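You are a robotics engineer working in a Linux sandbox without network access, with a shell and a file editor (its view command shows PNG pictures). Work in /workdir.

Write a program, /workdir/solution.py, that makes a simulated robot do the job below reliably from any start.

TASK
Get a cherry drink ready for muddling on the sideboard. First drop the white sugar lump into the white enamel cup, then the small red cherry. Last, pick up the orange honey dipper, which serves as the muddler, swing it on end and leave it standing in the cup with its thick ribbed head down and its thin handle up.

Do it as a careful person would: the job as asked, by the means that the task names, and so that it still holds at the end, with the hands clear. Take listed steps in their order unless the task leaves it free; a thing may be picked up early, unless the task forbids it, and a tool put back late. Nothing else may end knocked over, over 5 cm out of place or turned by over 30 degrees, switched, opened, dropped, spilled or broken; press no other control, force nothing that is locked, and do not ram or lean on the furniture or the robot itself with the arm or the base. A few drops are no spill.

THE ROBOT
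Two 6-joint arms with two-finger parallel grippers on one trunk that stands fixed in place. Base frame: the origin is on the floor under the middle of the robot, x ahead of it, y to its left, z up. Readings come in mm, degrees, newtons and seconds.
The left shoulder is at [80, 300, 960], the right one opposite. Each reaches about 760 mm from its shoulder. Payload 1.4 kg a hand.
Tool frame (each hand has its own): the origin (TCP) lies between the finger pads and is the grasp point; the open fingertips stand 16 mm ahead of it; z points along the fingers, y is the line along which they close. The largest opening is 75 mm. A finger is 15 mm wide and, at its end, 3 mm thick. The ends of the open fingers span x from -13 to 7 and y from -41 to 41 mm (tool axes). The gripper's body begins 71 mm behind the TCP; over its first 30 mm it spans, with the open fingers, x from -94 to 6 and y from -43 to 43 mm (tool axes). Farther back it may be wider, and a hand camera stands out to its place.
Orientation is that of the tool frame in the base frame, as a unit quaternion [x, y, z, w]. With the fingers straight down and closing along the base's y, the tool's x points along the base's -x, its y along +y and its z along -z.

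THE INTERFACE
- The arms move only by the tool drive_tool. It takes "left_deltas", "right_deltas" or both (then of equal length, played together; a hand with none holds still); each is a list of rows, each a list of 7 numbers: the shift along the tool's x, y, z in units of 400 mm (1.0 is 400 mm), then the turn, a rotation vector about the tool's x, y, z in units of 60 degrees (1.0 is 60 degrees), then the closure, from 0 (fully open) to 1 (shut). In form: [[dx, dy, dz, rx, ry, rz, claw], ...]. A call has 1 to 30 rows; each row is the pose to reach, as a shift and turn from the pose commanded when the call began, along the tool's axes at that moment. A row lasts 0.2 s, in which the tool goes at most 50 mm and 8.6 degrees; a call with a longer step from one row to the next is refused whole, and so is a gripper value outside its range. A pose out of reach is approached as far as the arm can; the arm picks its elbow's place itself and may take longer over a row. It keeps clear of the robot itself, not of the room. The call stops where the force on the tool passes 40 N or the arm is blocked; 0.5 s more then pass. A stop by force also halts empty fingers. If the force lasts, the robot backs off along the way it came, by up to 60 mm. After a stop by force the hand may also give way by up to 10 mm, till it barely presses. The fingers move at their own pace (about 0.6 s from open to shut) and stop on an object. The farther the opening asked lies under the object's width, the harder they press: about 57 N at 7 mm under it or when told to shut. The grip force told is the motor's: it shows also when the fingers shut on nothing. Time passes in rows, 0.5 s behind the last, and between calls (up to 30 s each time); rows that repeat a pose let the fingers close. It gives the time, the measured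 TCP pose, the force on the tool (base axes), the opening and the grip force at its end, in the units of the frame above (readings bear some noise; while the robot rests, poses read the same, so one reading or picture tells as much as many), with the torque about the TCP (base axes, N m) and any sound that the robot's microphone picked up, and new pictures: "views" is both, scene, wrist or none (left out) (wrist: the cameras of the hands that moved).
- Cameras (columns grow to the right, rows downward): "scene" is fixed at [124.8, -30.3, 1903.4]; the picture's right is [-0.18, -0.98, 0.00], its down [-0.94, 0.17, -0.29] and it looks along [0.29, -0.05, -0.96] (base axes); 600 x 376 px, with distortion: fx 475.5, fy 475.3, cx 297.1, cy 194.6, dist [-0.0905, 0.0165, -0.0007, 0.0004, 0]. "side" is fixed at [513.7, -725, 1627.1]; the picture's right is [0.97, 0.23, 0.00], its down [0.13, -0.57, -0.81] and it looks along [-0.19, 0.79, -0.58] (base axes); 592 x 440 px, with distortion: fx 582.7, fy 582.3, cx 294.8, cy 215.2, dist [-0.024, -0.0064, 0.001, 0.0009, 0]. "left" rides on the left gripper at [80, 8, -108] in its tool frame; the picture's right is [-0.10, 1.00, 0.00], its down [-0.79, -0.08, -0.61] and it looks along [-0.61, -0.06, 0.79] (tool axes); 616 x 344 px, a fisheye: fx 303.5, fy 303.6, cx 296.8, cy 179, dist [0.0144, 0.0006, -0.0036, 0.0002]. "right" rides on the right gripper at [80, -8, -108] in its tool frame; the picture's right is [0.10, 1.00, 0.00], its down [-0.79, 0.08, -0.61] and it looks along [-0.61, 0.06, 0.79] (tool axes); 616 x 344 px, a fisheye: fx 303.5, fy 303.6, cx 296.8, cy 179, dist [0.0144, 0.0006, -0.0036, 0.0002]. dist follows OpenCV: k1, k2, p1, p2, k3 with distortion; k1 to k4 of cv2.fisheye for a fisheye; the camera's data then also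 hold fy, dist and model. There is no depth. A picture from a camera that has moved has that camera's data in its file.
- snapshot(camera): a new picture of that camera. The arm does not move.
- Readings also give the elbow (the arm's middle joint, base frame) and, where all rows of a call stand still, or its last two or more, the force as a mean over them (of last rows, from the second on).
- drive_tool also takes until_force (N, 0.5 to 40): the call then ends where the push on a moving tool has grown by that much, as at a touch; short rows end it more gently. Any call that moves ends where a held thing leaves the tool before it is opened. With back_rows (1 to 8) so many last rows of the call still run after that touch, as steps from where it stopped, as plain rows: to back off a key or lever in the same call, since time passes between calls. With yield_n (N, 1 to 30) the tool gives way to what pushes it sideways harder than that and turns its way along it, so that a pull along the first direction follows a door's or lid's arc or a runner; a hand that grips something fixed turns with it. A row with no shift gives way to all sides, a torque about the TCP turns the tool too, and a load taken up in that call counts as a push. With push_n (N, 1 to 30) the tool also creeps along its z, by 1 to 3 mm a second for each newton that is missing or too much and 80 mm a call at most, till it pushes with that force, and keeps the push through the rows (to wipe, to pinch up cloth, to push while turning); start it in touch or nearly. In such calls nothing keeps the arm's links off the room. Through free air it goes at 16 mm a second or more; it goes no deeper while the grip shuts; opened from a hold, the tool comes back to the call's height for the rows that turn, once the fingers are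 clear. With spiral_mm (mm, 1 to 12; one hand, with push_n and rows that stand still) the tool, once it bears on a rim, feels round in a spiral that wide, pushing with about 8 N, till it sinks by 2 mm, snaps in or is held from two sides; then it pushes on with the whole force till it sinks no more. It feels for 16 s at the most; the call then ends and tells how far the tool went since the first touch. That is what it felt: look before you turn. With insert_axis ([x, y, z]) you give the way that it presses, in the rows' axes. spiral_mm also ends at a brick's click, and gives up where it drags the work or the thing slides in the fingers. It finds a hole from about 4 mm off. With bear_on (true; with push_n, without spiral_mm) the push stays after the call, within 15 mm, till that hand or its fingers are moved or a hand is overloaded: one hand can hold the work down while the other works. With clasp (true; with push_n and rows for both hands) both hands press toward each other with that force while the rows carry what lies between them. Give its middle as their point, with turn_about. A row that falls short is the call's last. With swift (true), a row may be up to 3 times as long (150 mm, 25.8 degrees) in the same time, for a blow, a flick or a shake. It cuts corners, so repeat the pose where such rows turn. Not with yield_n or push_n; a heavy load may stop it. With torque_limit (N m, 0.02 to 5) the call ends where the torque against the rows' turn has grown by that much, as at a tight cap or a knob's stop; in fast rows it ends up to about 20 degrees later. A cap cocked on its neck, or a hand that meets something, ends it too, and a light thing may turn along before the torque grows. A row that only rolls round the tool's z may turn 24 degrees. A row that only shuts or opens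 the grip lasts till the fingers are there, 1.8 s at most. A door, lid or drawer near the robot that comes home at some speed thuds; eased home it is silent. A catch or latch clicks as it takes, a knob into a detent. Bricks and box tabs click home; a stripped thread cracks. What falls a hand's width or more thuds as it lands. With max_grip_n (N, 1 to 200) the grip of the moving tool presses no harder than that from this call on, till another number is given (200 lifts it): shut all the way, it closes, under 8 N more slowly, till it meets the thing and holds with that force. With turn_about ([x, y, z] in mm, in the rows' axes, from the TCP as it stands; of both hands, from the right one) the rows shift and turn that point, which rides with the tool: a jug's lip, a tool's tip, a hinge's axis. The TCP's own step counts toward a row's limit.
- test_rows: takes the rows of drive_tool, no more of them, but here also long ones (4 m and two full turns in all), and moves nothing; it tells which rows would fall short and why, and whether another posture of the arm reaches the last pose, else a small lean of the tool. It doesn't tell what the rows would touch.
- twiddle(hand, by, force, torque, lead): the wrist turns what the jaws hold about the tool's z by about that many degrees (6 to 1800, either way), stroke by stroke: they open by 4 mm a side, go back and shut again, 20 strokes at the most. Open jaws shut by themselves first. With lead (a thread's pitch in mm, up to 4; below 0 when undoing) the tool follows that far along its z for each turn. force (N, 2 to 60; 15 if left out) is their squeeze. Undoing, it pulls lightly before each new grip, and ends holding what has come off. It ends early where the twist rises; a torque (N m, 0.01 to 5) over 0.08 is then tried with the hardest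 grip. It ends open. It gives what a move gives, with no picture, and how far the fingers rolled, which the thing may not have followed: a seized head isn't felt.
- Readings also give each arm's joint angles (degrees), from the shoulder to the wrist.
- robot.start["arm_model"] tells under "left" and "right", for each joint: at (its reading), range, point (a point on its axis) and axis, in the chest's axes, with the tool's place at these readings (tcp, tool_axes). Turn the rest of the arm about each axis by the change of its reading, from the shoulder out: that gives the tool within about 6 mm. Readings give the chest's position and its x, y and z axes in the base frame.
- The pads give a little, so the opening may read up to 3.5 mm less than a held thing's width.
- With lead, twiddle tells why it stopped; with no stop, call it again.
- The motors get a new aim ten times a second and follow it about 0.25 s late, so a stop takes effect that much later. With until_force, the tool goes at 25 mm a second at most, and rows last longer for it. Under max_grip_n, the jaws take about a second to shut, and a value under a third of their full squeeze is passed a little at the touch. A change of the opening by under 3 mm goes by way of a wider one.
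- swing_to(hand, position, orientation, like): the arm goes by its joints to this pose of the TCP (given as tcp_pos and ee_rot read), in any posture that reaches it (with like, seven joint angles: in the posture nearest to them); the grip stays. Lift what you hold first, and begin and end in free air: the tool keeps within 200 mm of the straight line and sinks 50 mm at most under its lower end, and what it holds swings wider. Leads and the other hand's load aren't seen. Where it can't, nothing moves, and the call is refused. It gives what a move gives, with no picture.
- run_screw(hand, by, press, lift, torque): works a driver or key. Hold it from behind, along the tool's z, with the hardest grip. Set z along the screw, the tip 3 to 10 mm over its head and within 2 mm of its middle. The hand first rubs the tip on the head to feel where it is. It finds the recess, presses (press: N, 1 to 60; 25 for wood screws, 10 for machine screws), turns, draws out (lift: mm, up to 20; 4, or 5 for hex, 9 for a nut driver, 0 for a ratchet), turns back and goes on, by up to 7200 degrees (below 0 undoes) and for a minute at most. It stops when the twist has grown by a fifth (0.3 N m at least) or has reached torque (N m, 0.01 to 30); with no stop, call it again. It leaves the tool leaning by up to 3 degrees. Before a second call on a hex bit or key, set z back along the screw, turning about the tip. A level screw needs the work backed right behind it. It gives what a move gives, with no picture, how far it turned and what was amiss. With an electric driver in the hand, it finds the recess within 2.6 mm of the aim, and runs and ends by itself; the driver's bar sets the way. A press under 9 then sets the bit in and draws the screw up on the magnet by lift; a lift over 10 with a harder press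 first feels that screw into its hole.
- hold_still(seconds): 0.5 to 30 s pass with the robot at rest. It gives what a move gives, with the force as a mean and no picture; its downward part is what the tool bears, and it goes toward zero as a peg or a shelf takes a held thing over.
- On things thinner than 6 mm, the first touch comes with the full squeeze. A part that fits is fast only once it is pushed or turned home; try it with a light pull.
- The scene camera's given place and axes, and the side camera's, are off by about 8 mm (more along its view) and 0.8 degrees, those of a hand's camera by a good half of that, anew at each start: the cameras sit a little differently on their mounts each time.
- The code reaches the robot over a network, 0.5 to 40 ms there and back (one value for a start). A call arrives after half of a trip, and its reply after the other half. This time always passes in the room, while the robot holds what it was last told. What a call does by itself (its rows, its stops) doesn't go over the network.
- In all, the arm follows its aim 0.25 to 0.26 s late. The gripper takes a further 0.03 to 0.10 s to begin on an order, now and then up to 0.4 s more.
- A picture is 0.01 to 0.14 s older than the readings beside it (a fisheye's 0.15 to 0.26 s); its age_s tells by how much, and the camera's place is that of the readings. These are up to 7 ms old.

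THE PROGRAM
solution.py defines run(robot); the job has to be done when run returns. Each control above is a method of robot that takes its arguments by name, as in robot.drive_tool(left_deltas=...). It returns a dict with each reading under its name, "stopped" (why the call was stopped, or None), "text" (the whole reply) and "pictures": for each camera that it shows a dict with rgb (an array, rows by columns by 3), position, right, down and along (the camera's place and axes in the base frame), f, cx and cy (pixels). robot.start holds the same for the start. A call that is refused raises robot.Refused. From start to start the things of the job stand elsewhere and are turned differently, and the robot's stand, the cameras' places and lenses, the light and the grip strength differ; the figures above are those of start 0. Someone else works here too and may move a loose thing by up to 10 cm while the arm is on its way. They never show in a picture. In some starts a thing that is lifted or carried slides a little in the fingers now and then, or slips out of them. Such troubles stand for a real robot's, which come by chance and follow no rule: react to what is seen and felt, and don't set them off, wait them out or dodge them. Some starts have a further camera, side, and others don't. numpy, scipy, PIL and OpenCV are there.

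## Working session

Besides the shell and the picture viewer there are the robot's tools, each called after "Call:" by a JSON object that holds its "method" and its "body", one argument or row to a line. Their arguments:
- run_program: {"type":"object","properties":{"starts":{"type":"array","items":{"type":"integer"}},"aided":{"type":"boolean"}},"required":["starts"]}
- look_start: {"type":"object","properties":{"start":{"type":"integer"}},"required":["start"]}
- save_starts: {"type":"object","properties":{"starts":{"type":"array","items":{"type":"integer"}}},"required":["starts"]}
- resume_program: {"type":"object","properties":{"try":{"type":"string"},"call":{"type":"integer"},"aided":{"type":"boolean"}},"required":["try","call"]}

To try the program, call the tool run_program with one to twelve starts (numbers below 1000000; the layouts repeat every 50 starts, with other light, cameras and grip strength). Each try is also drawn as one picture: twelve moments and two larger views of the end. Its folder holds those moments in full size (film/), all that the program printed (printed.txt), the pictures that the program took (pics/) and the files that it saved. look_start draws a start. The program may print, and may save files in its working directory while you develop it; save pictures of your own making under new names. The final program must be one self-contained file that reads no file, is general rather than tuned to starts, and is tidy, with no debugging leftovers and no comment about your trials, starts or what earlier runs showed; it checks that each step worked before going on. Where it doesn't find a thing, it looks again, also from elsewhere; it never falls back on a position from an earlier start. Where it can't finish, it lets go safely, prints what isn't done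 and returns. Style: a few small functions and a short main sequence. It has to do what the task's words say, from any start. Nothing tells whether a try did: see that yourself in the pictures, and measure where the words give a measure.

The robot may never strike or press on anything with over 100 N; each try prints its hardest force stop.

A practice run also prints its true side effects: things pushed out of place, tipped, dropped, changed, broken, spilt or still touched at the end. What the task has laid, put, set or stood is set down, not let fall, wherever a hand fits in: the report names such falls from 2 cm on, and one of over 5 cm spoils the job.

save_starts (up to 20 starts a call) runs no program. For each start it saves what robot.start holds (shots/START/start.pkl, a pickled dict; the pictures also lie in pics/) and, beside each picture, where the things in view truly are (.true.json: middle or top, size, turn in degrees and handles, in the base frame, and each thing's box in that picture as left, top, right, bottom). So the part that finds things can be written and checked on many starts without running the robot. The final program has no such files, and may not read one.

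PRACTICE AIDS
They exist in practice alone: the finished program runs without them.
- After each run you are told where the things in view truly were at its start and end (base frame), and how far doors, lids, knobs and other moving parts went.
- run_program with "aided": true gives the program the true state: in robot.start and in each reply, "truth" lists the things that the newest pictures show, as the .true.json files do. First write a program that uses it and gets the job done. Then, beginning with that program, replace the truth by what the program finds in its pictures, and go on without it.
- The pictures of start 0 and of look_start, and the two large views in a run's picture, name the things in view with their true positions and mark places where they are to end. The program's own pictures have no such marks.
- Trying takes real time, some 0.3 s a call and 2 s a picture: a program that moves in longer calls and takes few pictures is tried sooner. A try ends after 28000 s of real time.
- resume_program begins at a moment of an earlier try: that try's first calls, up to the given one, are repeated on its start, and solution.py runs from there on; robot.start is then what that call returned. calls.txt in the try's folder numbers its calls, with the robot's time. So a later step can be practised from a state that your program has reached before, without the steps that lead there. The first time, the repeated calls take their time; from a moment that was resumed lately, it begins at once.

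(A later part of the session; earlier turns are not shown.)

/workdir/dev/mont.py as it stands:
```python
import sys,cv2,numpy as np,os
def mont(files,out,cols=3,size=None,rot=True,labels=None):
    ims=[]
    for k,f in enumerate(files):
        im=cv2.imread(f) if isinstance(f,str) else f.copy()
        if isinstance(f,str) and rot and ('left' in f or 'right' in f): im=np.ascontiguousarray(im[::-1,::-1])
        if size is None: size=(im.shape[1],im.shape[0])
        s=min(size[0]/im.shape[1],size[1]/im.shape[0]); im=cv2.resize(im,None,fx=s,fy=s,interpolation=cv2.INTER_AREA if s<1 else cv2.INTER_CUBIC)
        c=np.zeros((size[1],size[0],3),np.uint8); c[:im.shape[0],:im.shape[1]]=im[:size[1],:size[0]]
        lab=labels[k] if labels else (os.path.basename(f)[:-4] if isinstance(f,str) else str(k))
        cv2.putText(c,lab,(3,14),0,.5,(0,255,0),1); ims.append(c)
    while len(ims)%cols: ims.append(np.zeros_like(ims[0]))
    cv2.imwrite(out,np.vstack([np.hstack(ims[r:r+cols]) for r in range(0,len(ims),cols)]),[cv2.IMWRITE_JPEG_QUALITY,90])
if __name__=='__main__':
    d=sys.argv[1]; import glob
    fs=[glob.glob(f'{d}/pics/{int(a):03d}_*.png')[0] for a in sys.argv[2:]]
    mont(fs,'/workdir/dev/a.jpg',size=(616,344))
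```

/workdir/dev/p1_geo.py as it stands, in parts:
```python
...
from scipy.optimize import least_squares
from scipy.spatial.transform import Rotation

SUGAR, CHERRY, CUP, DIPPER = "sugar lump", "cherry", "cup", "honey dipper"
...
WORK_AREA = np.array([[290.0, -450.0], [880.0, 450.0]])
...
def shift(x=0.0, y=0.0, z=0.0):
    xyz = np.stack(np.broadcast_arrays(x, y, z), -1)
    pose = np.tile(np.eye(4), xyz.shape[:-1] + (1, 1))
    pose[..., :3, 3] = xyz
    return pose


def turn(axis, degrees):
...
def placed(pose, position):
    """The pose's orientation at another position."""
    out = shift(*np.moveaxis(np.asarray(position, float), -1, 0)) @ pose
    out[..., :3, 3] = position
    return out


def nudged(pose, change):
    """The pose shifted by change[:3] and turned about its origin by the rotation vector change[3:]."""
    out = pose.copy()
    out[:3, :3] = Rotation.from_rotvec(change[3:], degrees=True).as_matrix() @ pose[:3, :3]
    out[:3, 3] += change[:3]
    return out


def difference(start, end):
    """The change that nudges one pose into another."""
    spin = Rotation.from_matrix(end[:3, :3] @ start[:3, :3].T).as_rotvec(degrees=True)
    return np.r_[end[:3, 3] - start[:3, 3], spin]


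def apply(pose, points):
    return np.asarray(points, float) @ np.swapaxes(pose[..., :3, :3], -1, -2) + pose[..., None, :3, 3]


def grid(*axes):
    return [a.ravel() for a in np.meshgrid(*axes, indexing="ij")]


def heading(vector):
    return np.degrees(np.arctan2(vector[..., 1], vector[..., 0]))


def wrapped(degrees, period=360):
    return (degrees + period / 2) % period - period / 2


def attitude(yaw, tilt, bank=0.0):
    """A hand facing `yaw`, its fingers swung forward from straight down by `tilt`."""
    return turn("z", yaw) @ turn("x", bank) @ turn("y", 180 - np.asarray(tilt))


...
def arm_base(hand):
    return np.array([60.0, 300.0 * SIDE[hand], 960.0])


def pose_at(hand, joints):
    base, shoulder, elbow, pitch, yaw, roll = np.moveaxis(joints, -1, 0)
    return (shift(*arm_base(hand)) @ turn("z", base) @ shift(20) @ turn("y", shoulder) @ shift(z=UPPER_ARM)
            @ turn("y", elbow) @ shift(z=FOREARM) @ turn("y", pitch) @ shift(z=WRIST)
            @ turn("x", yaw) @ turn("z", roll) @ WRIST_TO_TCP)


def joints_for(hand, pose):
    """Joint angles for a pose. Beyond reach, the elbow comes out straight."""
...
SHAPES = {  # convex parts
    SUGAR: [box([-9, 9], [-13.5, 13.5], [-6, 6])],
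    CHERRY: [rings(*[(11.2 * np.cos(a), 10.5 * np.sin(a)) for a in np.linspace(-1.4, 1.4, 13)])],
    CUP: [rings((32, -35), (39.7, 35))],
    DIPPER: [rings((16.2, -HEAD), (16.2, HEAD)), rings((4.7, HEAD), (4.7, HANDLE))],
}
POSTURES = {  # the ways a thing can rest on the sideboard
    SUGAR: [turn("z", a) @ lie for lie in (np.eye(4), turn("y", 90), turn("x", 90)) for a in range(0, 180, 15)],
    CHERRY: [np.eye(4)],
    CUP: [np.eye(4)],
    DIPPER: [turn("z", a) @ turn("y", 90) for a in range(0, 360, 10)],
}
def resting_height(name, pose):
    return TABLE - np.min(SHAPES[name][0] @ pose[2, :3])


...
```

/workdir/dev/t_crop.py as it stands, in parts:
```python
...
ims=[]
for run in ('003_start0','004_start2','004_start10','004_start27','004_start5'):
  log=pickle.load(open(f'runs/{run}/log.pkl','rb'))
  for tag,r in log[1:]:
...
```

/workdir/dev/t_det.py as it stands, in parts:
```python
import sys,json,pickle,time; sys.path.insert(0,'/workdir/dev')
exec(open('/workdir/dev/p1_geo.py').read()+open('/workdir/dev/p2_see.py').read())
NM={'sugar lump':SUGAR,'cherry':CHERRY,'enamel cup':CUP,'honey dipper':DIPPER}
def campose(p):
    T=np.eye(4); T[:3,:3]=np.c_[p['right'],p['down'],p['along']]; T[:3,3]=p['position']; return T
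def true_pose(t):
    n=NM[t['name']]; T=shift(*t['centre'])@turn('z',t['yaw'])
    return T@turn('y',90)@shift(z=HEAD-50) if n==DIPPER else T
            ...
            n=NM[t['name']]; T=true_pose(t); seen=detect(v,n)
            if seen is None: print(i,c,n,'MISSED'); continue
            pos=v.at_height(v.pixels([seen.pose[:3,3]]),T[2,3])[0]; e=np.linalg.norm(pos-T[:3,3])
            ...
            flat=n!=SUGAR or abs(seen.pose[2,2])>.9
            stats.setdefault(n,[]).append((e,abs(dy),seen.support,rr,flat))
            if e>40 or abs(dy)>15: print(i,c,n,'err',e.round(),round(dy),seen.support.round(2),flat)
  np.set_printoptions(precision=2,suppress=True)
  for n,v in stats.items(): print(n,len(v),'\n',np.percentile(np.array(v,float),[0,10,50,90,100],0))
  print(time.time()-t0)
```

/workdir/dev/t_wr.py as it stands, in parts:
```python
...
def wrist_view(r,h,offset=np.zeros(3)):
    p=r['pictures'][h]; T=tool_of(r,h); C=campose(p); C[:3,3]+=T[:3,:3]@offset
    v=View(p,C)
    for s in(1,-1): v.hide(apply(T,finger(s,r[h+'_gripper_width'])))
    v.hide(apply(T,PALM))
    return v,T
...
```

View /workdir/dev/a.jpg

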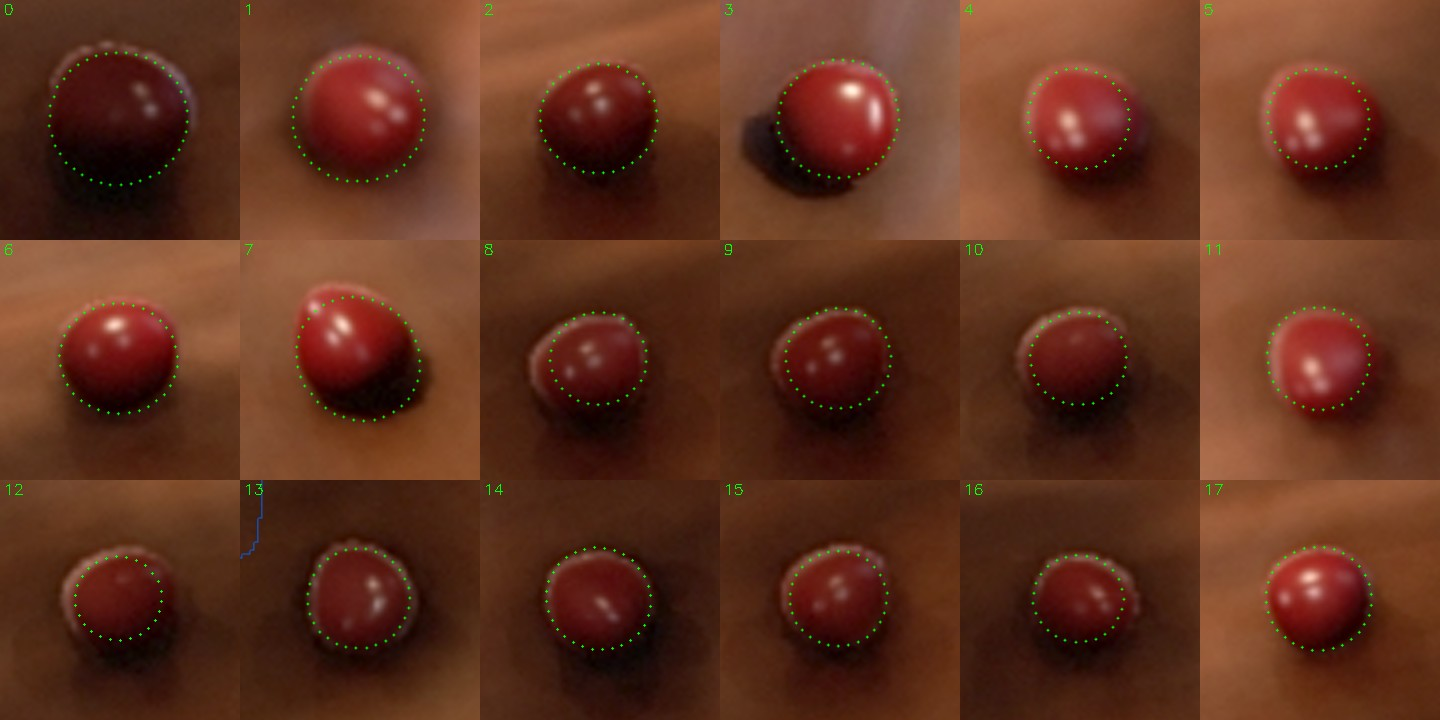

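```bash
cd /workdir && cat > dev/p2_see.py <<'EOF'

# ---------------------------------------------------------------- pictures

Sighting = namedtuple("Sighting", "pose support")


class View:
    """A picture, with the pose its camera truly had and a mask of what is hidden in it."""

    def __init__(self, picture, pose):
        self.pose, self.fisheye = pose, picture["model"] == "fisheye"
        self.matrix = np.array([[picture["f"], 0, picture["cx"]], [0, picture["fy"], picture["cy"]], [0, 0, 1.0]])
        self.dist = np.array(picture["dist"], float)
        self.rgb = picture["rgb"].astype(np.float32)
        self.hidden = np.zeros(self.rgb.shape[:2], np.uint8)
        r, g, b = cv2.split(np.log(cv2.GaussianBlur(self.rgb, (0, 0), 0.7) + 4))
        self.wood = (r - g > 0.36) & (r > 3.3)
        pale, red = 1.4 * g - r, r + b - 2 * g
        self.likeness = {SUGAR: pale, CUP: pale, CHERRY: red, DIPPER: 0.3 * g - red}

    def range_to(self, pose):
        return np.linalg.norm(pose[:3, 3] - self.pose[:3, 3])

    def pixels(self, points):
        local = apply(np.linalg.inv(self.pose), points)
        local[..., 2] = np.maximum(local[..., 2], 0.4 * np.hypot(local[..., 0], local[..., 1]) + 1e-6)
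        lens = cv2.fisheye if self.fisheye else cv2
        uv = lens.projectPoints(local.reshape(-1, 1, 3), np.zeros(3), np.zeros(3), self.matrix, self.dist)[0]
        return uv.reshape(local.shape[:-1] + (2,))

    def rays(self, uv):
        lens = cv2.fisheye if self.fisheye else cv2
        flat = lens.undistortPoints(np.reshape(uv, (-1, 1, 2)).astype(float), self.matrix, self.dist)[:, 0]
        return unit(np.c_[flat, np.ones(len(flat))] @ self.pose[:3, :3].T)

    def at_height(self, uv, z):
        rays = self.rays(uv)
        return self.pose[:3, 3] + rays * (z - self.pose[2, 3]) / np.minimum(rays[:, 2:], -1e-6)

    def hide(self, points):
        hull = cv2.convexHull(self.pixels(points).round().astype(np.int32))
        cv2.fillConvexPoly(self.hidden, hull, 1)
        cv2.polylines(self.hidden, [hull], True, 1, 5)

    def shows(self, uv):
        return sample(1 - self.hidden, uv, 0) > 0


def sample(image, uv, order=1):
    return map_coordinates(image, [uv[..., 1], uv[..., 0]], order=order, mode="nearest" if order else "constant")


def outline(view, name, pose):
    """Points on a thing's silhouette: in its own frame, in the picture, and their outward normals."""
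    parts = [view.pixels(apply(pose, part)).astype(np.float32) for part in SHAPES[name]]
    hulls = [cv2.convexHull(uv, returnPoints=False)[:, 0] for uv in parts]
    rows = []
    for part, uv, hull in zip(SHAPES[name], parts, hulls):
        loop = np.r_[hull, hull[0]]
        sides = np.diff(uv[loop], axis=0)
        along = np.r_[0, np.cumsum(np.linalg.norm(sides, axis=1) + 1e-6)]
        stops = np.linspace(0, along[-1], int(np.clip(along[-1] / 2.5, 20, 70)), endpoint=False)
        points = np.stack([np.interp(stops, along, column) for column in part[loop].T], -1)
        sides = (sides / np.diff(along)[:, None])[np.searchsorted(along, stops, "right") - 1]
        others = [u[h] for u, h in zip(parts, hulls) if u is not uv]
        for point, pixel, side in zip(points, view.pixels(apply(pose, points)), sides):
            if all(cv2.pointPolygonTest(other, tuple(pixel), True) < -1 for other in others):
                rows.append([*point, *pixel, side[1], -side[0]])
    return np.split(np.reshape(rows, (-1, 7)), [3, 5], axis=1)


def visible(view, name, pose):
    """The share of a thing's silhouette that the picture shows."""
    return view.shows(outline(view, name, pose)[1]).mean()


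def slide(view, name, pose, radius):
    """Slide a silhouette over the picture to where it stands out most; gives that contrast and pose."""
    _, uv, normals = outline(view, name, pose)
    steps = np.linspace(-radius, radius, 2 * int(np.clip(radius / 2, 3, 20)) + 1)
    shifts = np.stack(grid(steps, steps), -1)
    spots, across = uv + shifts[:, None], normals * np.clip(np.ptp(uv, axis=0).max() / 20, 1.5, 4)
    fall = sample(view.likeness[name], spots - across) - sample(view.likeness[name], spots + across)
    contrast = (np.clip(fall, -0.6, 0.6) * view.shows(spots)).mean(1)
    ray = view.rays(view.pixels([pose[:3, 3]]) + shifts[contrast.argmax()])[0]
    return contrast.max(), placed(pose, view.pose[:3, 3] + ray * view.range_to(pose))


def edges(view, name, uv, normals, reach):
    """The thing's edge along each normal, and whether there is one."""
    offsets = np.arange(-reach - 2.5, reach + 2.6, 0.5)
    lines = uv[:, None] + offsets[:, None] * normals[:, None]
    colours = np.stack([sample(channel, lines) for channel in cv2.split(view.rgb)], -1)
    slope = np.linalg.norm(gaussian_filter1d(colours, 1.6, axis=1, order=1), axis=2)[:, 4:-4]
    likeness = sample(view.likeness[name], lines)
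    fall = np.clip(likeness[:, :-8] - likeness[:, 8:], 0, 0.6)
    best = (np.sqrt(slope) * fall).argmax(1)
    weights = slope * (abs(np.arange(slope.shape[1]) - best[:, None]) <= 3)
    weights = np.maximum(weights - weights.max(1, keepdims=True) / 2, 1e-9)
    found = uv + normals * (weights @ offsets[4:-4] / weights.sum(1))[:, None]
    return found, (fall[np.arange(len(uv)), best] > 0.15) & view.shows(found + 2 * normals)


def align(view, name, pose, freedom):
    """Fit a silhouette to the edges. Each row of `freedom` is a likely change of the pose."""
    x = np.zeros(len(freedom))
    for reach in (6, 3, 2):
        points, uv, normals = outline(view, name, nudged(pose, x @ freedom))
        found, good = edges(view, name, uv, normals, reach)
        if good.sum() < 10:
            return Sighting(pose, 0.0)

        def misfit(x):
            moved = view.pixels(apply(nudged(pose, x @ freedom), points[good]))
            return np.r_[np.arcsinh(((moved - found[good]) * normals[good]).sum(1)), x]

        fit = least_squares(misfit, x, max_nfev=12)
        x = fit.x
    close = abs(fit.fun[:good.sum()]) < 1.25
    return Sighting(nudged(pose, x @ freedom), close.sum() / max(view.shows(uv).sum(), len(uv) / 2))


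def match(view, name, pose, radius):
    """The best fit of a thing that rests on the sideboard near this pose, turned in any way."""
    pose = slide(view, name, pose, radius)[1]
    tries = [slide(view, name, placed(posture, pose[:3, 3]), 5) for posture in POSTURES[name]]
    pose = max(tries, key=lambda pair: pair[0] - 0.01 * resting_height(name, pair[1]))[1]
    loose = 0.02 * view.range_to(pose)
    freedom = np.diag([loose, loose, loose, 0, 0, 10.0 * (len(POSTURES[name]) > 1)])
    return align(view, name, pose, freedom[freedom.any(1)])


def blobs(view, name):
    """Places on the sideboard where a patch has about the colour and size of the thing."""
    likeness, posture = view.likeness[name], POSTURES[name][0]
    plain = np.median(likeness[view.wood]) if view.wood.any() else 0.0
    places = []
    for level in (0.35, 0.55, 0.8):
        mask = (likeness > plain + level) & (view.hidden == 0)
        _, _, stats, centres = cv2.connectedComponentsWithStats(mask.astype(np.uint8))
        for area, place in zip(stats[1:, 4], view.at_height(centres, resting_height(name, posture))[1:]):
            if area < 8 or (place[:2] < WORK_AREA[0]).any() or (place[:2] > WORK_AREA[1]).any():
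                continue
            shape = view.pixels(apply(placed(posture, place), SHAPES[name][0])).astype(np.float32)
            new = all(np.linalg.norm(place - other) > 8 for other in places)
            if new and 0.3 < area / (cv2.contourArea(cv2.convexHull(shape)) + 1) < 2.2:
                places.append(place)
    return places


def standing_out(view, name, pose):
    """By how much a thing's colour differs from the wood round it, and the share of wood there."""
    _, uv, normals = outline(view, name, pose)
    size = np.ptp(uv, axis=0).max()
    within, around = uv - normals * np.clip(size / 12, 2, 5), uv + normals * np.clip(size / 4, 4, 12)
    wood, shown = sample(view.wood.astype(np.uint8), around, 0) > 0, view.shows(within)
    if not (wood.any() and shown.any()):
        return 0.0, 0.0
    inner, outer = sample(view.likeness[name], within[shown]), sample(view.likeness[name], around[wood])
    return np.median(inner) - np.median(outer), wood.sum() / max(view.shows(around).sum(), 1)


def detect(view, name):
    """Search the whole picture for a thing."""
    best, least = None, 0.0
    for place in blobs(view, name):
        pose = placed(POSTURES[name][0], place)
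        if standing_out(view, name, pose)[1] > 0.25:
            seen = match(view, name, pose, 5)
            contrast, wood = standing_out(view, name, seen.pose)
            if seen.support > 0.45 and seen.support * contrast * wood > least:
                best, least = seen, seen.support * contrast * wood
    return best


def fingertip_offset(view, tips):
    """How far the camera must be shifted for these fingertips to lie where the picture has them."""
    green, seen = view.rgb[..., 1], []
    for u, v in view.pixels(tips):
        window = cv2.getRectSubPix(green, (81, 71), (u, v))
        window = cv2.resize(window, None, fx=4, fy=4, interpolation=cv2.INTER_CUBIC)
        dark, light = np.percentile(window, [3, 70])
        _, labels, stats, _ = cv2.connectedComponentsWithStats((window < (dark + light) / 2).astype(np.uint8))
        if light < 2 * dark or len(stats) < 2:
            return None
        rows, columns = np.nonzero(labels == 1 + stats[1:, 4].argmax())
        seen.append([u - 40.4 + columns[rows < rows.min() + 6].mean() / 4, v - 35.5 + rows.min() / 4])
    fit = least_squares(lambda offset: (view.pixels(tips - offset) - seen).ravel(), np.zeros(3))
    return fit.x if abs(fit.fun).max() < 3 and np.linalg.norm(fit.x) < 25 else None
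EOF
python3 - <<'EOF'
s=open('/workdir/dev/p1_geo.py').read()
s=s.replace('''def heading(vector):''','''def unit(vector):
    return vector / np.linalg.norm(vector, axis=-1, keepdims=True)


def heading(vector):''')
s=s.replace("from scipy.spatial.transform","from scipy.spatial import cKDTree\nfrom scipy.spatial.transform")
open('/workdir/dev/p1_geo.py','w').write(s)
s=open('/workdir/dev/t_det.py').read()
s=s.replace("append((e,abs(dy),seen.support,rr,flat))","append((e,abs(dy),seen.support,rr,flat,*standing_out(v,n,seen.pose))) if e<40 else 0").replace("seen.support.round(2),flat)","seen.support.round(2),flat,np.round(standing_out(v,n,seen.pose),2),pos.round(),'vis',visible(v,n,T).round(2))").replace("stats.setdefault(n,[])","stats.setdefault(n+c,[])").replace("[0,10,50,90,100]","[0,50,100]").replace("'MISSED')","'MISSED',visible(v,n,T).round(2))")
open('/workdir/dev/t_det.py','w').write(s)
EOF
python3 dev/t_det.py
```

```text
0 side sugar lump err 1.0 -27 0.6 True [1.15 1.  ] [424. 261. 896.] vis 1.0
4 side sugar lump err 12.0 18 0.7 True [0.99 1.  ] [423. 178. 896.] vis 1.0
11 side sugar lump err 200.0 8 0.65 True [0.47 1.  ] [ 578. -156.  896.] vis 1.0
12 side honey dipper err 256.0 11 0.55 True [0.49 0.7 ] [ 643. -284.  906.] vis 1.0
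13 side sugar lump err 8.0 -19 0.65 True [1.   0.75] [518. 125. 896.] vis 1.0
17 side honey dipper MISSED 1.0
22 side sugar lump err 474.0 65 0.81 True [1.15 0.93] [ 584. -297.  896.] vis 1.0
24 side cup MISSED 1.0
28 side honey dipper err 331.0 47 0.72 True [0.58 0.93] [ 780. -153.  906.] vis 1.0
35 side honey dipper err 376.0 31 0.59 True [0.87 0.7 ] [669. 114. 906.] vis 1.0
sugar lumpscene 40 
 [[ 2.06  0.    1.    1.    1.    0.69  0.85]
 [11.57  0.9   1.    1.01  1.    1.11  1.  ]
 [26.91  9.83  1.    1.02  1.    1.29  1.  ]]
cupscene 40 
 [[ 2.42  0.    0.88  0.97  1.    0.61  0.72]
 [11.42  0.    1.    0.99  1.    1.    1.  ]
 [26.14  0.    1.    1.01  1.    1.13  1.  ]]
cherryscene 40 
 [[ 3.56  0.    0.5   1.    1.    0.85  0.85]
 [12.57  0.    0.8   1.02  1.    1.08  1.  ]
 [22.84  0.    1.    1.03  1.    1.46  1.  ]]
honey dipperscene 40 
 [[ 0.53  0.04  0.9   1.    1.    0.58  0.81]
 [11.48  0.4   0.98  1.02  1.    0.87  1.  ]
 [27.38  1.57  1.    1.04  1.    1.18  1.  ]]
sugar lumpside 38 
 [[ 0.84  0.14  0.6   1.    1.    0.61  0.75]
 [ 9.88  3.94  0.85  1.02  1.    1.08  1.  ]
 [36.4  26.77  1.    1.04  1.    1.33  1.  ]]
cupside 39 
 [[ 2.86  0.    0.71  0.99  1.    0.55  0.63]
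 [ 7.62  0.    0.95  1.    1.    0.9   1.  ]
 [30.87  0.    1.    1.01  1.    1.14  1.  ]]
cherryside 40 
 [[ 1.01  0.    0.5   0.98  1.    0.63  0.65]
 [ 8.52  0.    0.8   1.02  1.    1.08  1.  ]
 [28.26  0.    1.    1.04  1.    1.53  1.  ]]
honey dipperside 36 
 [[ 0.87  0.01  0.64  0.99  1.    0.31  0.54]
 [ 7.19  0.71  0.85  1.04  1.    0.93  1.  ]
 [31.8   3.18  1.    1.1   1.    1.22  1.  ]]
79.54215931892395
```

```bash
cd /workdir && python3 - <<'EOF'
s=open('/workdir/dev/p2_see.py').read()
s=s.replace("if seen.support > 0.45 and seen.support * contrast * wood > least:","if min(seen.support, contrast, wood) > 0.45 and seen.support * contrast * wood > least:")
open('/workdir/dev/p2_see.py','w').write(s)
EOF
cat > dev/p3_map.py <<'EOF'


# ---------------------------------------------------------------- what is where

class Map:
    """A Kalman filter over the arms' joint errors, the fixed cameras' errors and the things' places."""

    SLOTS = {"left": slice(0, 6), "right": slice(6, 12), "scene": slice(12, 18), "side": slice(18, 24),
             SUGAR: slice(24, 27), CHERRY: slice(27, 30), CUP: slice(30, 33), DIPPER: slice(33, 36)}

    def __init__(self):
        self.x = np.zeros(36)
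        self.cov = np.diag(np.r_[[1.5] * 12, [9, 9, 9, 0.7, 0.7, 0.7] * 2, [0] * 12] ** 2)
        self.resting = {}  # the things known to rest on the sideboard, with their orientations

    def true(self, part, read, x=None):
        """The true pose of a hand or fixed camera that is read at this pose."""
        error = (self.x if x is None else x)[self.SLOTS[part]]
        if part not in HANDS:
            return nudged(read, error)
        joints = joints_for(part, read)
        return pose_at(part, joints + error) @ np.linalg.inv(pose_at(part, joints)) @ read

    def as_read(self, hand, pose):
        return self.true(hand, pose, -self.x)

    def pose(self, name):
        return placed(self.resting[name], self.x[self.SLOTS[name]])

    def put(self, name, pose, doubt):
        """Forget where a thing was, and believe it near this pose."""
        slot = self.SLOTS[name]
        self.resting[name] = pose
        self.x[slot] = [pose[0, 3], pose[1, 3], resting_height(name, pose)]
        self.cov[slot] = self.cov[:, slot] = 0
        self.cov[slot, slot] = np.diag([doubt, doubt, 0.5]) ** 2

    def loosen(self, part, spread):
        self.cov[self.SLOTS[part], self.SLOTS[part]] += np.diag(np.square(spread))

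    def update(self, predict, measured, noise):
        """Take in a measurement, unless it is too far from what predict(x) expects."""
        expected = predict(self.x)
        slopes = np.transpose([predict(self.x + step) - expected for step in np.eye(len(self.x)) / 100]) * 100
        weight = np.linalg.inv(slopes @ self.cov @ slopes.T + noise)
        surprise = measured - expected
        if surprise @ weight @ surprise > 25:
            return False
        gain = self.cov @ slopes.T @ weight
        self.x += gain @ surprise
        self.cov -= gain @ slopes @ self.cov
        return True

    def sighted(self, name, seen, view, camera_pose):
        """Take in a sighting from a camera whose pose is camera_pose(x). Tells if the thing is where it was."""
        slot, distance = self.SLOTS[name], view.range_to(seen.pose)
        local = apply(np.linalg.inv(view.pose), [seen.pose[:3, 3]])[0]
        across = (0.5 + 0.002 * distance) / seen.support * (1.5 if name == CHERRY else 1)
        noise = across**2 * np.eye(3) + np.outer(local, local) * (0.025 if name == CUP else 0.2) ** 2

        def predict(x):
            return apply(np.linalg.inv(camera_pose(x)), [x[slot]])[0]

        if name in self.resting:
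            self.resting[name], self.x[slot][2] = seen.pose, resting_height(name, seen.pose)
            self.loosen(name, [0.3, 0.3, 0])
            if self.update(predict, local, noise):
                return True
        self.put(name, seen.pose, 60)
        self.update(predict, local, noise)
        return False
EOF
cat > dev/t_ekf.py <<'EOF'
import sys; sys.path.insert(0,'/workdir/dev')
from t_wr import *
exec(open('/workdir/dev/p3_map.py').read())
import os
np.set_printoptions(precision=1,suppress=True,linewidth=150)
runs=('003_start0','004_start2','004_start10','004_start27','004_start5')
if not os.path.exists('dev/ekf.pkl'):
  data={}
  for run in runs:
    log=pickle.load(open(f'runs/{run}/log.pkl','rb')); obs=[]; offs={h:[] for h in HANDS}
    for tag,r in log[1:]:
      for h in HANDS:
        if h in r.get('pictures',{}):
          v,T=wrist_view(r,h); o=fingertip_offset(v,apply(T,[(FINGERTIP+[0,r[h+'_gripper_width']/2,0])*[1,s,1] for s in(1,-1)]))
          if o is not None: offs[h].append(T[:3,:3].T@o)
    print(run,{h:(len(o),np.median(o,0),np.std(o,0)) for h,o in offs.items() if o})
    for tag,r in log:
      for c,p in r.get('pictures',{}).items():
        if c in HANDS:
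          if tag=='start' or not offs[c]: continue
          v,T=wrist_view(r,c,np.median(offs[c],0))
        elif tag=='start': v=View(p,campose(p)); T=v.pose
        else: continue
        L=[]
        for t in r['truth']:
          if t['name'] not in NM: continue
          n=NM[t['name']]; P=true_pose(t)
          if visible(v,n,P)<.6: continue
          s=match(v,n,P,38 if c in HANDS else 15)
          if s.support>.45 and visible(v,n,s.pose)>.7: L.append((n,s,P))
        obs.append((c,T,v.pose,L))
    data[run]=obs
  pickle.dump(data,open('dev/ekf.pkl','wb'))
data=pickle.load(open('dev/ekf.pkl','rb'))
class V:
    range_to=View.range_to
def go(q,verbose=False):
  out=[]
  for run in data:
    m=Map(); last={}; cnt={}
    for c,T,C,L in data[run]:
      v=V(); v.pose=C; mount=np.linalg.inv(T)@C
      cam=lambda x: m.true(c,T,x)@mount
      if c in HANDS:
        j=joints_for(c,T)
        if c in last: m.loosen(c,q(abs(j-last[c])))
        last[c]=j; cnt[c]=cnt.get(c,0)+1
      e=[]
      for n,s,P in L:
        if n in m.resting and c in HANDS:
          ray=cam(m.x)[:3,:3]@C[:3,:3].T@(s.pose[:3,3]-C[:3,3]); d=m.pose(n)[:3,3]-cam(m.x)[:3,3]
          e.append(np.linalg.norm(np.cross(unit(ray),d))); 
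          if cnt[c]>3: out.append((e[-1],np.linalg.norm(ray)/np.linalg.norm(d),list(SHAPES).index(n)))
      moved=[n for n,s,P in L if not m.sighted(n,s,v,cam)]
      if verbose: print(run,c,np.array(e),moved)
    if verbose:
      print(m.x[:12]); 
      for n,s,P in data[run][-1][3]: print(n,m.pose(n)[:3,3]-P[:3,3])
  return np.array(out)
for name,q in dict(a=lambda d:np.zeros(6),b=lambda d:np.full(6,.1),c=lambda d:np.full(6,.25),d=lambda d:.03*np.sqrt(d),e=lambda d:.06*np.sqrt(d),f=lambda d:.12*np.sqrt(d),g=lambda d:.02*d).items():
    o=go(q); print(name,len(o),np.percentile(o[:,0],[50,75,90]).round(2).tolist())
print([np.percentile(o[o[:,2]==k,1],[10,50,90]).round(3).tolist() for k in range(4)])
go(lambda d:.06*np.sqrt(d),True)
EOF
rm -f dev/ekf.pkl; python3 dev/t_ekf.py | cut -c1-150 | awk '!/^00/ || /start27|start0 |\{/'
```

```text
003_start0 {'left': (4, array([-7.1,  2.9, -2.2]), array([0.3, 0.1, 0.3]))}
004_start2 {'left': (4, array([-3. , -2.4, -1. ]), array([0.3, 0.2, 0.1])), 'right': (4, array([-1.8,  2.3,  4.3]), array([0.4, 0.2, 0.2]))}
004_start10 {'left': (3, array([ 3.7, -1.6, -6.9]), array([6.8, 1. , 5.1])), 'right': (4, array([-10.8,  -2.5,   9.5]), array([0.1, 0.3, 0.2]))}
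004_start27 {'left': (3, array([ 3.5, -3.2, -0.6]), array([7.8, 0.4, 6. ])), 'right': (1, array([ 3.5, -2.5,  2.2]), array([0., 0., 0.]))}
004_start5 {'left': (4, array([-0.4, -0.6,  0. ]), array([0.1, 0.1, 0.2])), 'right': (5, array([ 2. ,  9.2, -3.2]), array([0.1, 0.1, 0.3]))}
a 173 [2.09, 3.21, 5.29]
b 173 [2.01, 3.15, 5.34]
c 173 [2.12, 3.78, 5.72]
d 173 [2.06, 3.29, 5.99]
e 173 [1.99, 3.5, 5.55]
f 173 [2.19, 3.81, 5.53]
g 173 [2.14, 3.69, 5.42]
[[1.008, 1.027, 1.045], [0.986, 1.012, 1.048], [0.987, 0.998, 1.016], [0.972, 1.036, 1.077]]
003_start0 scene [] ['sugar lump', 'cup', 'cherry', 'honey dipper']
003_start0 side [] []
003_start0 left [4.1] []
003_start0 left [39.6] ['sugar lump']
003_start0 left [7.6 2.7 8.2] []
003_start0 left [1.6] []
003_start0 left [3.7 1.9] []
003_start0 left [25.4 22.9 21.8] ['cup']
003_start0 left [23.6] ['cup']
003_start0 left [ 7.7 10.9 10.4] []
003_start0 left [3.1 2. ] []
003_start0 left [4.9 4.5] []
003_start0 left [5.2 5.7 4.4] []
003_start0 left [ 5.  11.2] []
003_start0 left [0.7 1.6] []
003_start0 left [0.7 2.3] []
[ 0.5 -2.   2.5 -3.3  2.3 -0.1  0.   0.   0.   0.   0.   0. ]
cup [4.  0.7 0. ]
cherry [2.4 2.1 0.3]
[ 0.5  0.4 -0.2  2.2  1.6  1.  -0.1 -0.   1.1  1.3 -0.4  3.4]
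sugar lump [-7.7  2.6  0. ]
cup [-8.3  3.4  0. ]
honey dipper [-9.5  3.5  0.2]
[ 0.3  0.3 -0.1  1.4 -1.1  0.4  1.3 -0.5  0.9 -0.6  2.5 -0.8]
sugar lump [-6.3  3.6  0. ]
cup [-4.3  3.7 -0. ]
004_start27 scene [] ['sugar lump', 'cup', 'cherry', 'honey dipper']
004_start27 side [] []
004_start27 left [7.8 9.8 2.8] []
004_start27 left [2.4 2.5] []
004_start27 left [1.  1.7 0.1] []
004_start27 left [1.  2.8 2.7] []
004_start27 left [1.  2.8] []
004_start27 left [1.6 2.7] []
004_start27 left [1.7 2.3] []
004_start27 left [0.9 1.5 1.6] []
004_start27 left [4.3 5.6 3.7] []
004_start27 left [1.9 1.7 5.9] []
004_start27 right [] []
004_start27 right [23.7 22.5 19.1] []
004_start27 right [2.8 0.7 2.4] []
004_start27 right [3.6 3.9 1.8 2.6] []
004_start27 right [2.3 2.2 0.7] []
004_start27 right [2.6 2.3 3.5 1.8] []
004_start27 right [1.7 0.7 1.4] []
004_start27 right [1.9 2.3 1.8 2.5] []
004_start27 right [1.6 1.4 0.9] []
004_start27 right [1.8 2.6 1.6] []
[ 0.5  0.3  0.2  1.7  1.5  1.2 -0.   0.4  0.5  2.6  0.9  0.2]
cup [-8.2 -1.9 -0. ]
cherry [-6.8 -3.   0.3]
honey dipper [-9.3 -1.6  0.2]
[ 0.2  0.5 -0.2  1.7 -2.2  0.2  1.7 -0.8  1.  -1.9  1.6 -0.6]
sugar lump [-3.3  6.7  0. ]
cup [-0.2 11.  -0. ]
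cherry [-4.6  6.9  0.3]
honey dipper [0.3 8.3 0.2]
```

```bash
cd /workdir && cat > dev/p4_arm.py <<'EOF'


# ---------------------------------------------------------------- the robot

class Setback(Exception):
    """A step did not work out; it may be tried again."""


Load = namedtuple("Load", "hand name pose")  # a thing in a hand, and its pose in the tool frame


class Cell:
    """The robot, with what it has learnt of itself and of the things."""

    def __init__(self, robot):
        self.robot, self.state, self.map = robot, dict(robot.start), Map()
        self.fixed_cameras = [camera for camera in ("scene", "side") if camera in robot.start["pictures"]]
        self.opening = dict.fromkeys(HANDS, 75.0)
        self.camera_offset = {}
        self.clutter = np.zeros((0, 3))
        self.load, self.in_cup, self.missing = None, [], set(SHAPES)

    def read(self, hand):
        pose = shift(*self.state[hand + "_tcp_pos"])
        pose[:3, :3] = Rotation.from_quat(self.state[hand + "_ee_rot"]).as_matrix()
        return pose

    def pose(self, hand):
        return self.map.true(hand, self.read(hand))

    def width(self, hand):
        return self.state[hand + "_gripper_width"]

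    def holds(self, hand):
        return self.load is not None and self.load.hand == hand

    def carried(self, hand):
        """Points all over a hand and what it holds, in the tool frame."""
        parts = [apply(self.load.pose, part) for part in SHAPES[self.load.name]] if self.holds(hand) else []
        return np.vstack([*hand_parts(hand, self.width(hand)), *parts])

    def drive(self, hand, path, **options):
        """Move a hand through these poses, a row each. Tells why it was stopped, if it was."""
        before = self.read(hand)
        steps = np.linalg.inv(self.map.as_read(hand, self.pose(hand))) @ self.map.as_read(hand, np.array(path))
        turns = Rotation.from_matrix(steps[:, :3, :3]).as_rotvec(degrees=True)
        rows = np.c_[steps[:, :3, 3] / 400, turns / 60, np.full(len(steps), 1 - self.opening[hand] / 75)]
        self.state.update(self.robot.drive_tool(**{hand + "_deltas": rows.tolist()}, **options))
        self.map.loosen(hand, 0.05 * np.sqrt(abs(joints_for(hand, self.read(hand)) - joints_for(hand, before))))
        return self.state["stopped"]

    def follow(self, hand, path):
        stopped = self.drive(hand, path)
        if stopped:
            raise Setback(stopped)

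    def reach(self, hand, goal, tolerance=4.0, step=20):
        """Go straight to a pose, and make up for what the soft joints fall short."""
        for gain in (1, 0.8, 0.8, 0.6, 0.6):
            start = self.pose(hand)
            if separation(start, goal) < tolerance:
                return
            self.follow(hand, line(start, nudged(start, gain * difference(start, goal)), step))
        if separation(self.pose(hand), goal) > tolerance + 8:
            raise Setback(f"the {hand} hand does not get to its place")

    def rise(self, hand):
        """Draw a hand back till it is above everything on the sideboard."""
        start = self.pose(hand)
        lack = TRAVEL_HEIGHT - apply(start, self.carried(hand))[:, 2].min()
        if lack > 10:
            self.follow(hand, line(start, raised(hand, start, lack), 20))

    def travel(self, hand, goal):
        """Swing a hand over everything to a pose, or to the lowest safe one above it."""
        self.rise(hand)
        for _ in range(3):
            path = arc(hand, self.pose(hand), goal, self.carried(hand))
            self.follow(hand, path[:30])
            if len(path) <= 30:
                return self.reach(hand, path[-1], 10)

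    def set_opening(self, hand, opening, **options):
        self.opening[hand] = float(np.clip(opening, 0, 75))
        self.drive(hand, [self.pose(hand)], **options)

    def view(self, camera):
        """A new picture, and its camera's true pose as a function of the filter's state."""
        if camera in HANDS:
            self.robot.hold_still(seconds=0.5)
        self.state.update(self.robot.snapshot(camera=camera))
        picture = self.state["pictures"][camera]
        told = shift(*picture["position"])
        told[:3, :3] = np.transpose([picture["right"], picture["down"], picture["along"]])
        read = self.read(camera) if camera in HANDS else told
        mount = shift(*self.camera_offset.get(camera, np.zeros(3))) @ np.linalg.inv(read) @ told

        def camera_pose(x):
            return self.map.true(camera, read, x) @ mount

        view = View(picture, camera_pose(self.map.x))
        for hand in [camera] if camera in HANDS else HANDS:
            parts = [apply(self.pose(hand), part) for part in hand_parts(hand, self.width(hand))]
            for part in parts[:3] if camera in HANDS else parts + links(hand, self.pose(hand)):
                view.hide(part)
        return view, camera_pose

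    def look(self, *cameras):
        """Bring the map up to date with new pictures; gives the things that are seen where expected."""
        confirmed = set()
        for camera in cameras:
            view, camera_pose = self.view(camera)
            if self.load:
                for part in SHAPES[self.load.name]:
                    view.hide(apply(self.pose(self.load.hand) @ self.load.pose, part))
            for name in sorted(self.map.resting, key=lambda name: view.range_to(self.map.pose(name))):
                if self.track(name, view, camera_pose):
                    confirmed.add(name)
                view.pose = camera_pose(self.map.x)
                if name not in self.missing:
                    for part in SHAPES[name]:
                        view.hide(apply(self.map.pose(name), part))
            for name in sorted(self.missing) if camera != "side" else []:
                seen = detect(view, name)
                if seen:
                    self.map.sighted(name, seen, view, camera_pose)
                    self.missing.discard(name)
        return confirmed

    def track(self, name, view, camera_pose):
        """Look for a thing where it should be, and note it as missing if that place is bare."""
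        expected = self.map.pose(name)
        if visible(view, name, expected) < 0.55:
            return False
        seen = match(view, name, expected, 36 if view.fisheye else 12)
        if seen.support > 0.4 and visible(view, name, seen.pose) > 0.5:
            self.missing.discard(name)
            return self.map.sighted(name, seen, view, camera_pose)
        if visible(view, name, expected) > 0.8:
            self.missing.add(name)
        return False
EOF
cat > dev/p5_plan.py <<'EOF'


# ---------------------------------------------------------------- planning

TRAVEL_HEIGHT = RIM + 24
PAD_TIP, PAD_AXIS = np.array([0.5, 0, 16]), np.array([0.375, 0, 0.927])  # the middle line of the wedge-shaped pads

Site = namedtuple("Site", "along width opening force")  # where and how a thing is gripped
HANDLE_END = Site(61, 9.4, 28, 40)
SITES = {SUGAR: [Site(0, 22, 52, 14)], CHERRY: [Site(0, 22, 52, 12)], DIPPER: [HANDLE_END, Site(4, 31, 58, 25)]}
Grip = namedtuple("Grip", "cost hand site pose direct")


def separation(start, end):
    """How far two poses are apart, a degree counting as a millimetre."""
    change = difference(start, end)
    return max(np.linalg.norm(change[:3]), np.linalg.norm(change[3:]))


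def line(start, end, step):
    change = difference(start, end)
    count = int(min(max(np.linalg.norm(change[:3]) / step, np.linalg.norm(change[3:]) / 5), 29)) + 1
    return [nudged(start, change * (i + 1) / count) for i in range(count)]


def arc(hand, start, goal, points):
    """The way from pose to pose by the joints, lifted so that these points of the tool pass over everything."""
    poses = pose_at(hand, np.linspace(joints_for(hand, start), joints_for(hand, goal), 200))
    lack = TRAVEL_HEIGHT - apply(poses, points)[..., 2].min(1)
    poses = within_reach(hand, shift(z=np.maximum(lack, 0)) @ poses)
    path = [start]
    for pose in poses:
        change = difference(path[-1], pose)
        if np.linalg.norm(change[:3]) > 28 or np.linalg.norm(change[3:]) > 5.5:
            path += line(path[-1], pose, 40) if len(path) == 1 else [pose]
    return path[1:] + [poses[-1]]


def within_reach(hand, poses):
    """The poses, drawn toward the arm's base as far as it takes."""
    poses = poses.copy()
    for _ in range(40):
        stretched = joints_for(hand, poses)[..., 2:3] < 10
        if not stretched.any():
            break
        poses[..., :2, 3] += 4 * stretched * unit(arm_base(hand)[:2] - poses[..., :2, 3])
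    return poses


def raised(hand, poses, height):
    """The poses drawn back by a height, midway between straight up and the way the fingers came."""
    across = poses[..., :3, 1]
    away = UP - across * across[..., 2:] - poses[..., :3, 2]
    return within_reach(hand, placed(poses, poses[..., :3, 3] + away * height / away[..., 2:]))


def strain(hand, poses):
    """How near the poses bring an arm to its limits: 0 is at ease, infinite is beyond them."""
    joints = joints_for(hand, poses)
    room = np.minimum(joints - JOINT_RANGE[0], JOINT_RANGE[1] - joints).min(-1)
    cramped = np.linalg.norm(poses[..., :2, 3] - arm_base(hand)[:2], axis=-1) < 240
    return np.where((room > 5) & ~cramped, (np.maximum(26 - room, 0) / 16) ** 2, np.inf)


def obstacles(cell, besides, *more):
    """Points on the things that rest on the sideboard, and on the clutter there."""
    things = [apply(cell.map.pose(name), SURFACES[name]) for name in cell.map.resting if name != besides]
    return cKDTree(np.vstack([cell.clutter, *things, *more]))


def crowding(tree, poses, points):
    """How near these points of the tool come to the obstacles, or how far they stick out beside the robot."""
    points = apply(poses, points)
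    gap = tree.query(points, distance_upper_bound=25)[0].min(-1)
    outside = (abs(points[..., 1]) * (points[..., 0] > 340)).max(-1) - 340
    return np.where(gap > 5, (np.maximum(20 - gap, 0) / 7) ** 2, np.inf) + np.maximum(outside, 0) / 15


def cheapest(costs, more_cost):
    """The least total cost and its index; the costly part is only worked out where it can matter."""
    best, order = (np.inf, 0), np.argsort(costs)
    for batch in np.split(order, range(60, len(order), 60)):
        if not len(batch) or costs[batch[0]] >= best[0]:
            break
        totals = costs[batch] + more_cost(batch)
        best = min(best, (totals.min(), batch[totals.argmin()]))
    return best


def footing(name, pose):
    """The level frame at a thing's middle, with x along its length."""
    length = pose[:3, 2] if name == DIPPER else pose[:3, 1 if abs(pose[2, 1]) < 0.7 else 0]
    return shift(*pose[:3, 3]) @ turn("z", heading(length))


def grips(hand, name, site, height):
    """Ways to grip a thing whose middle is this high, in its level frame, and how awkward they are."""
    yaws = {SUGAR: range(0, 360, 15), CHERRY: range(0, 360, 10), DIPPER: (0, 180)}[name]
    yaw, tilt, bank = grid(yaws, np.arange(-32, 53, 4), np.arange(-40, 41, 5) if name == DIPPER else (-8, 0, 8))
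    poses = shift(site.along) @ attitude(yaw, tilt, bank) @ shift(*-PAD_TIP)
    points = np.vstack(hand_parts(hand, site.opening))
    spare = apply(poses, points)[..., 2] + height - TABLE - 0.035 * np.linalg.norm(points - PAD_TIP, axis=1)
    depth = np.minimum((spare.min(1) - 1) / -(poses[:, 2, :3] @ PAD_AXIS), 14)
    poses = poses @ shift(*np.outer(PAD_AXIS, depth))
    costs = ((tilt - 15) / 45) ** 2 + (bank / (25 if name == DIPPER else 8)) ** 2
    if name == SUGAR:
        costs += (wrapped(yaw, 90) / 20) ** 2 + 0.3 * (abs(wrapped(yaw, 180)) > 45)
    wanted = {SUGAR: 0, CHERRY: 4, DIPPER: 8}[name]
    costs += (np.maximum(wanted - depth, 0) / 3) ** 2
    return poses[depth > wanted - 5], costs[depth > wanted - 5]


def drops(cell, hand):
    """Poses in which to let a small thing go inside the cup, and how awkward they are."""
    cup = cell.map.pose(CUP)[:3, 3]
    outward = heading(cup - arm_base(hand))
    yaw, tilt, far, z = grid(outward + np.arange(-40, 41, 20), np.arange(10, 76, 5), (0, 6, 12), np.arange(916, 966, 6))
    poses = shift(*cup[:2], z) @ turn("z", yaw) @ shift(far) @ attitude(0, tilt) @ shift(*-PAD_TIP + 4 * PAD_AXIS)
    return poses, (z - 916) / 8 - far / 20 + strain(hand, poses) + strain(hand, over_rim(poses, 16))


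def stands(hand, held, spot):
    """Poses that stand the dipper on a spot in the cup, for poses it may have in the hand, and their costs."""
    poses = shift(*spot, FLOOR + HEAD) @ turn("z", np.arange(0, 360, 8)) @ np.linalg.inv(held)[..., None, :, :]
    lowest = apply(poses, hand_parts(hand, 10)[3])[..., 2].min(-1)
    above = shift(z=RIM + 12 - FLOOR) @ poses
    return poses, np.where(lowest > TABLE + 12, strain(hand, poses) + strain(hand, above), np.inf)


def over_rim(poses, height):
    return shift(z=RIM + height + 16 - poses[..., 2, 3]) @ poses


def ways_to_cup(cell, hand, name, site):
    """The grips in a thing's level frame, their costs, and the cost of going on to the cup with each."""
    pose = cell.map.pose(name)
    poses, costs = grips(hand, name, site, pose[2, 3])
    if name != DIPPER:
        return poses, costs, np.full(len(costs), drops(cell, hand)[1].min())
    if site != HANDLE_END:
        return poses, costs, np.full(len(costs), np.inf)
    held = np.linalg.inv(footing(name, pose) @ poses) @ pose
    return poses, costs, stands(hand, held, cell.map.pose(CUP)[:2, 3])[1].min(1)


def choose_grip(cell, name, hands=HANDS):
    """The best grip: one that goes on to the cup, or else one to set the thing down in a handier place."""
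    pose, options = cell.map.pose(name), []
    for site in SITES[name]:
        head = [apply(pose, SHAPES[DIPPER][0])] if site == HANDLE_END else []
        tree = obstacles(cell, name, *head)
        for hand in hands:
            poses, costs, onward = ways_to_cup(cell, hand, name, site)
            poses, points = footing(name, pose) @ poses, np.vstack(hand_parts(hand, site.opening))

            def approach(batch):
                path = [poses[batch]] + [raised(hand, poses[batch], height) for height in (20, 45, 70)]
                return np.max([crowding(tree, step, points) + strain(hand, step) / 4 for step in path], axis=0)

            cost, best = cheapest(costs + strain(hand, poses) + np.minimum(onward, 9), approach)
            options.append(Grip(cost, hand, site, poses[best], onward[best] < 9))
    grip = min(options, key=lambda option: option.cost)
    if np.isinf(grip.cost):
        raise Setback(f"no hand can get at the {name}")
    return grip


def choose_handier_place(cell, name, hand, was):
    """The pose in which a hand sets its load down, so that some hand can take it on to the cup."""
    level = footing(name, was)
    x, y, yaw = grid(np.arange(0, 181, 30) + cell.nearest, np.arange(-210, 211, 30), np.arange(0, 360, 15 if name == DIPPER else 45))
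    places = shift(x, y, was[2, 3]) @ turn("z", yaw)
    onward = np.full(len(places), np.inf)
    ...
EOF
echo
```

```text
(no output)
```

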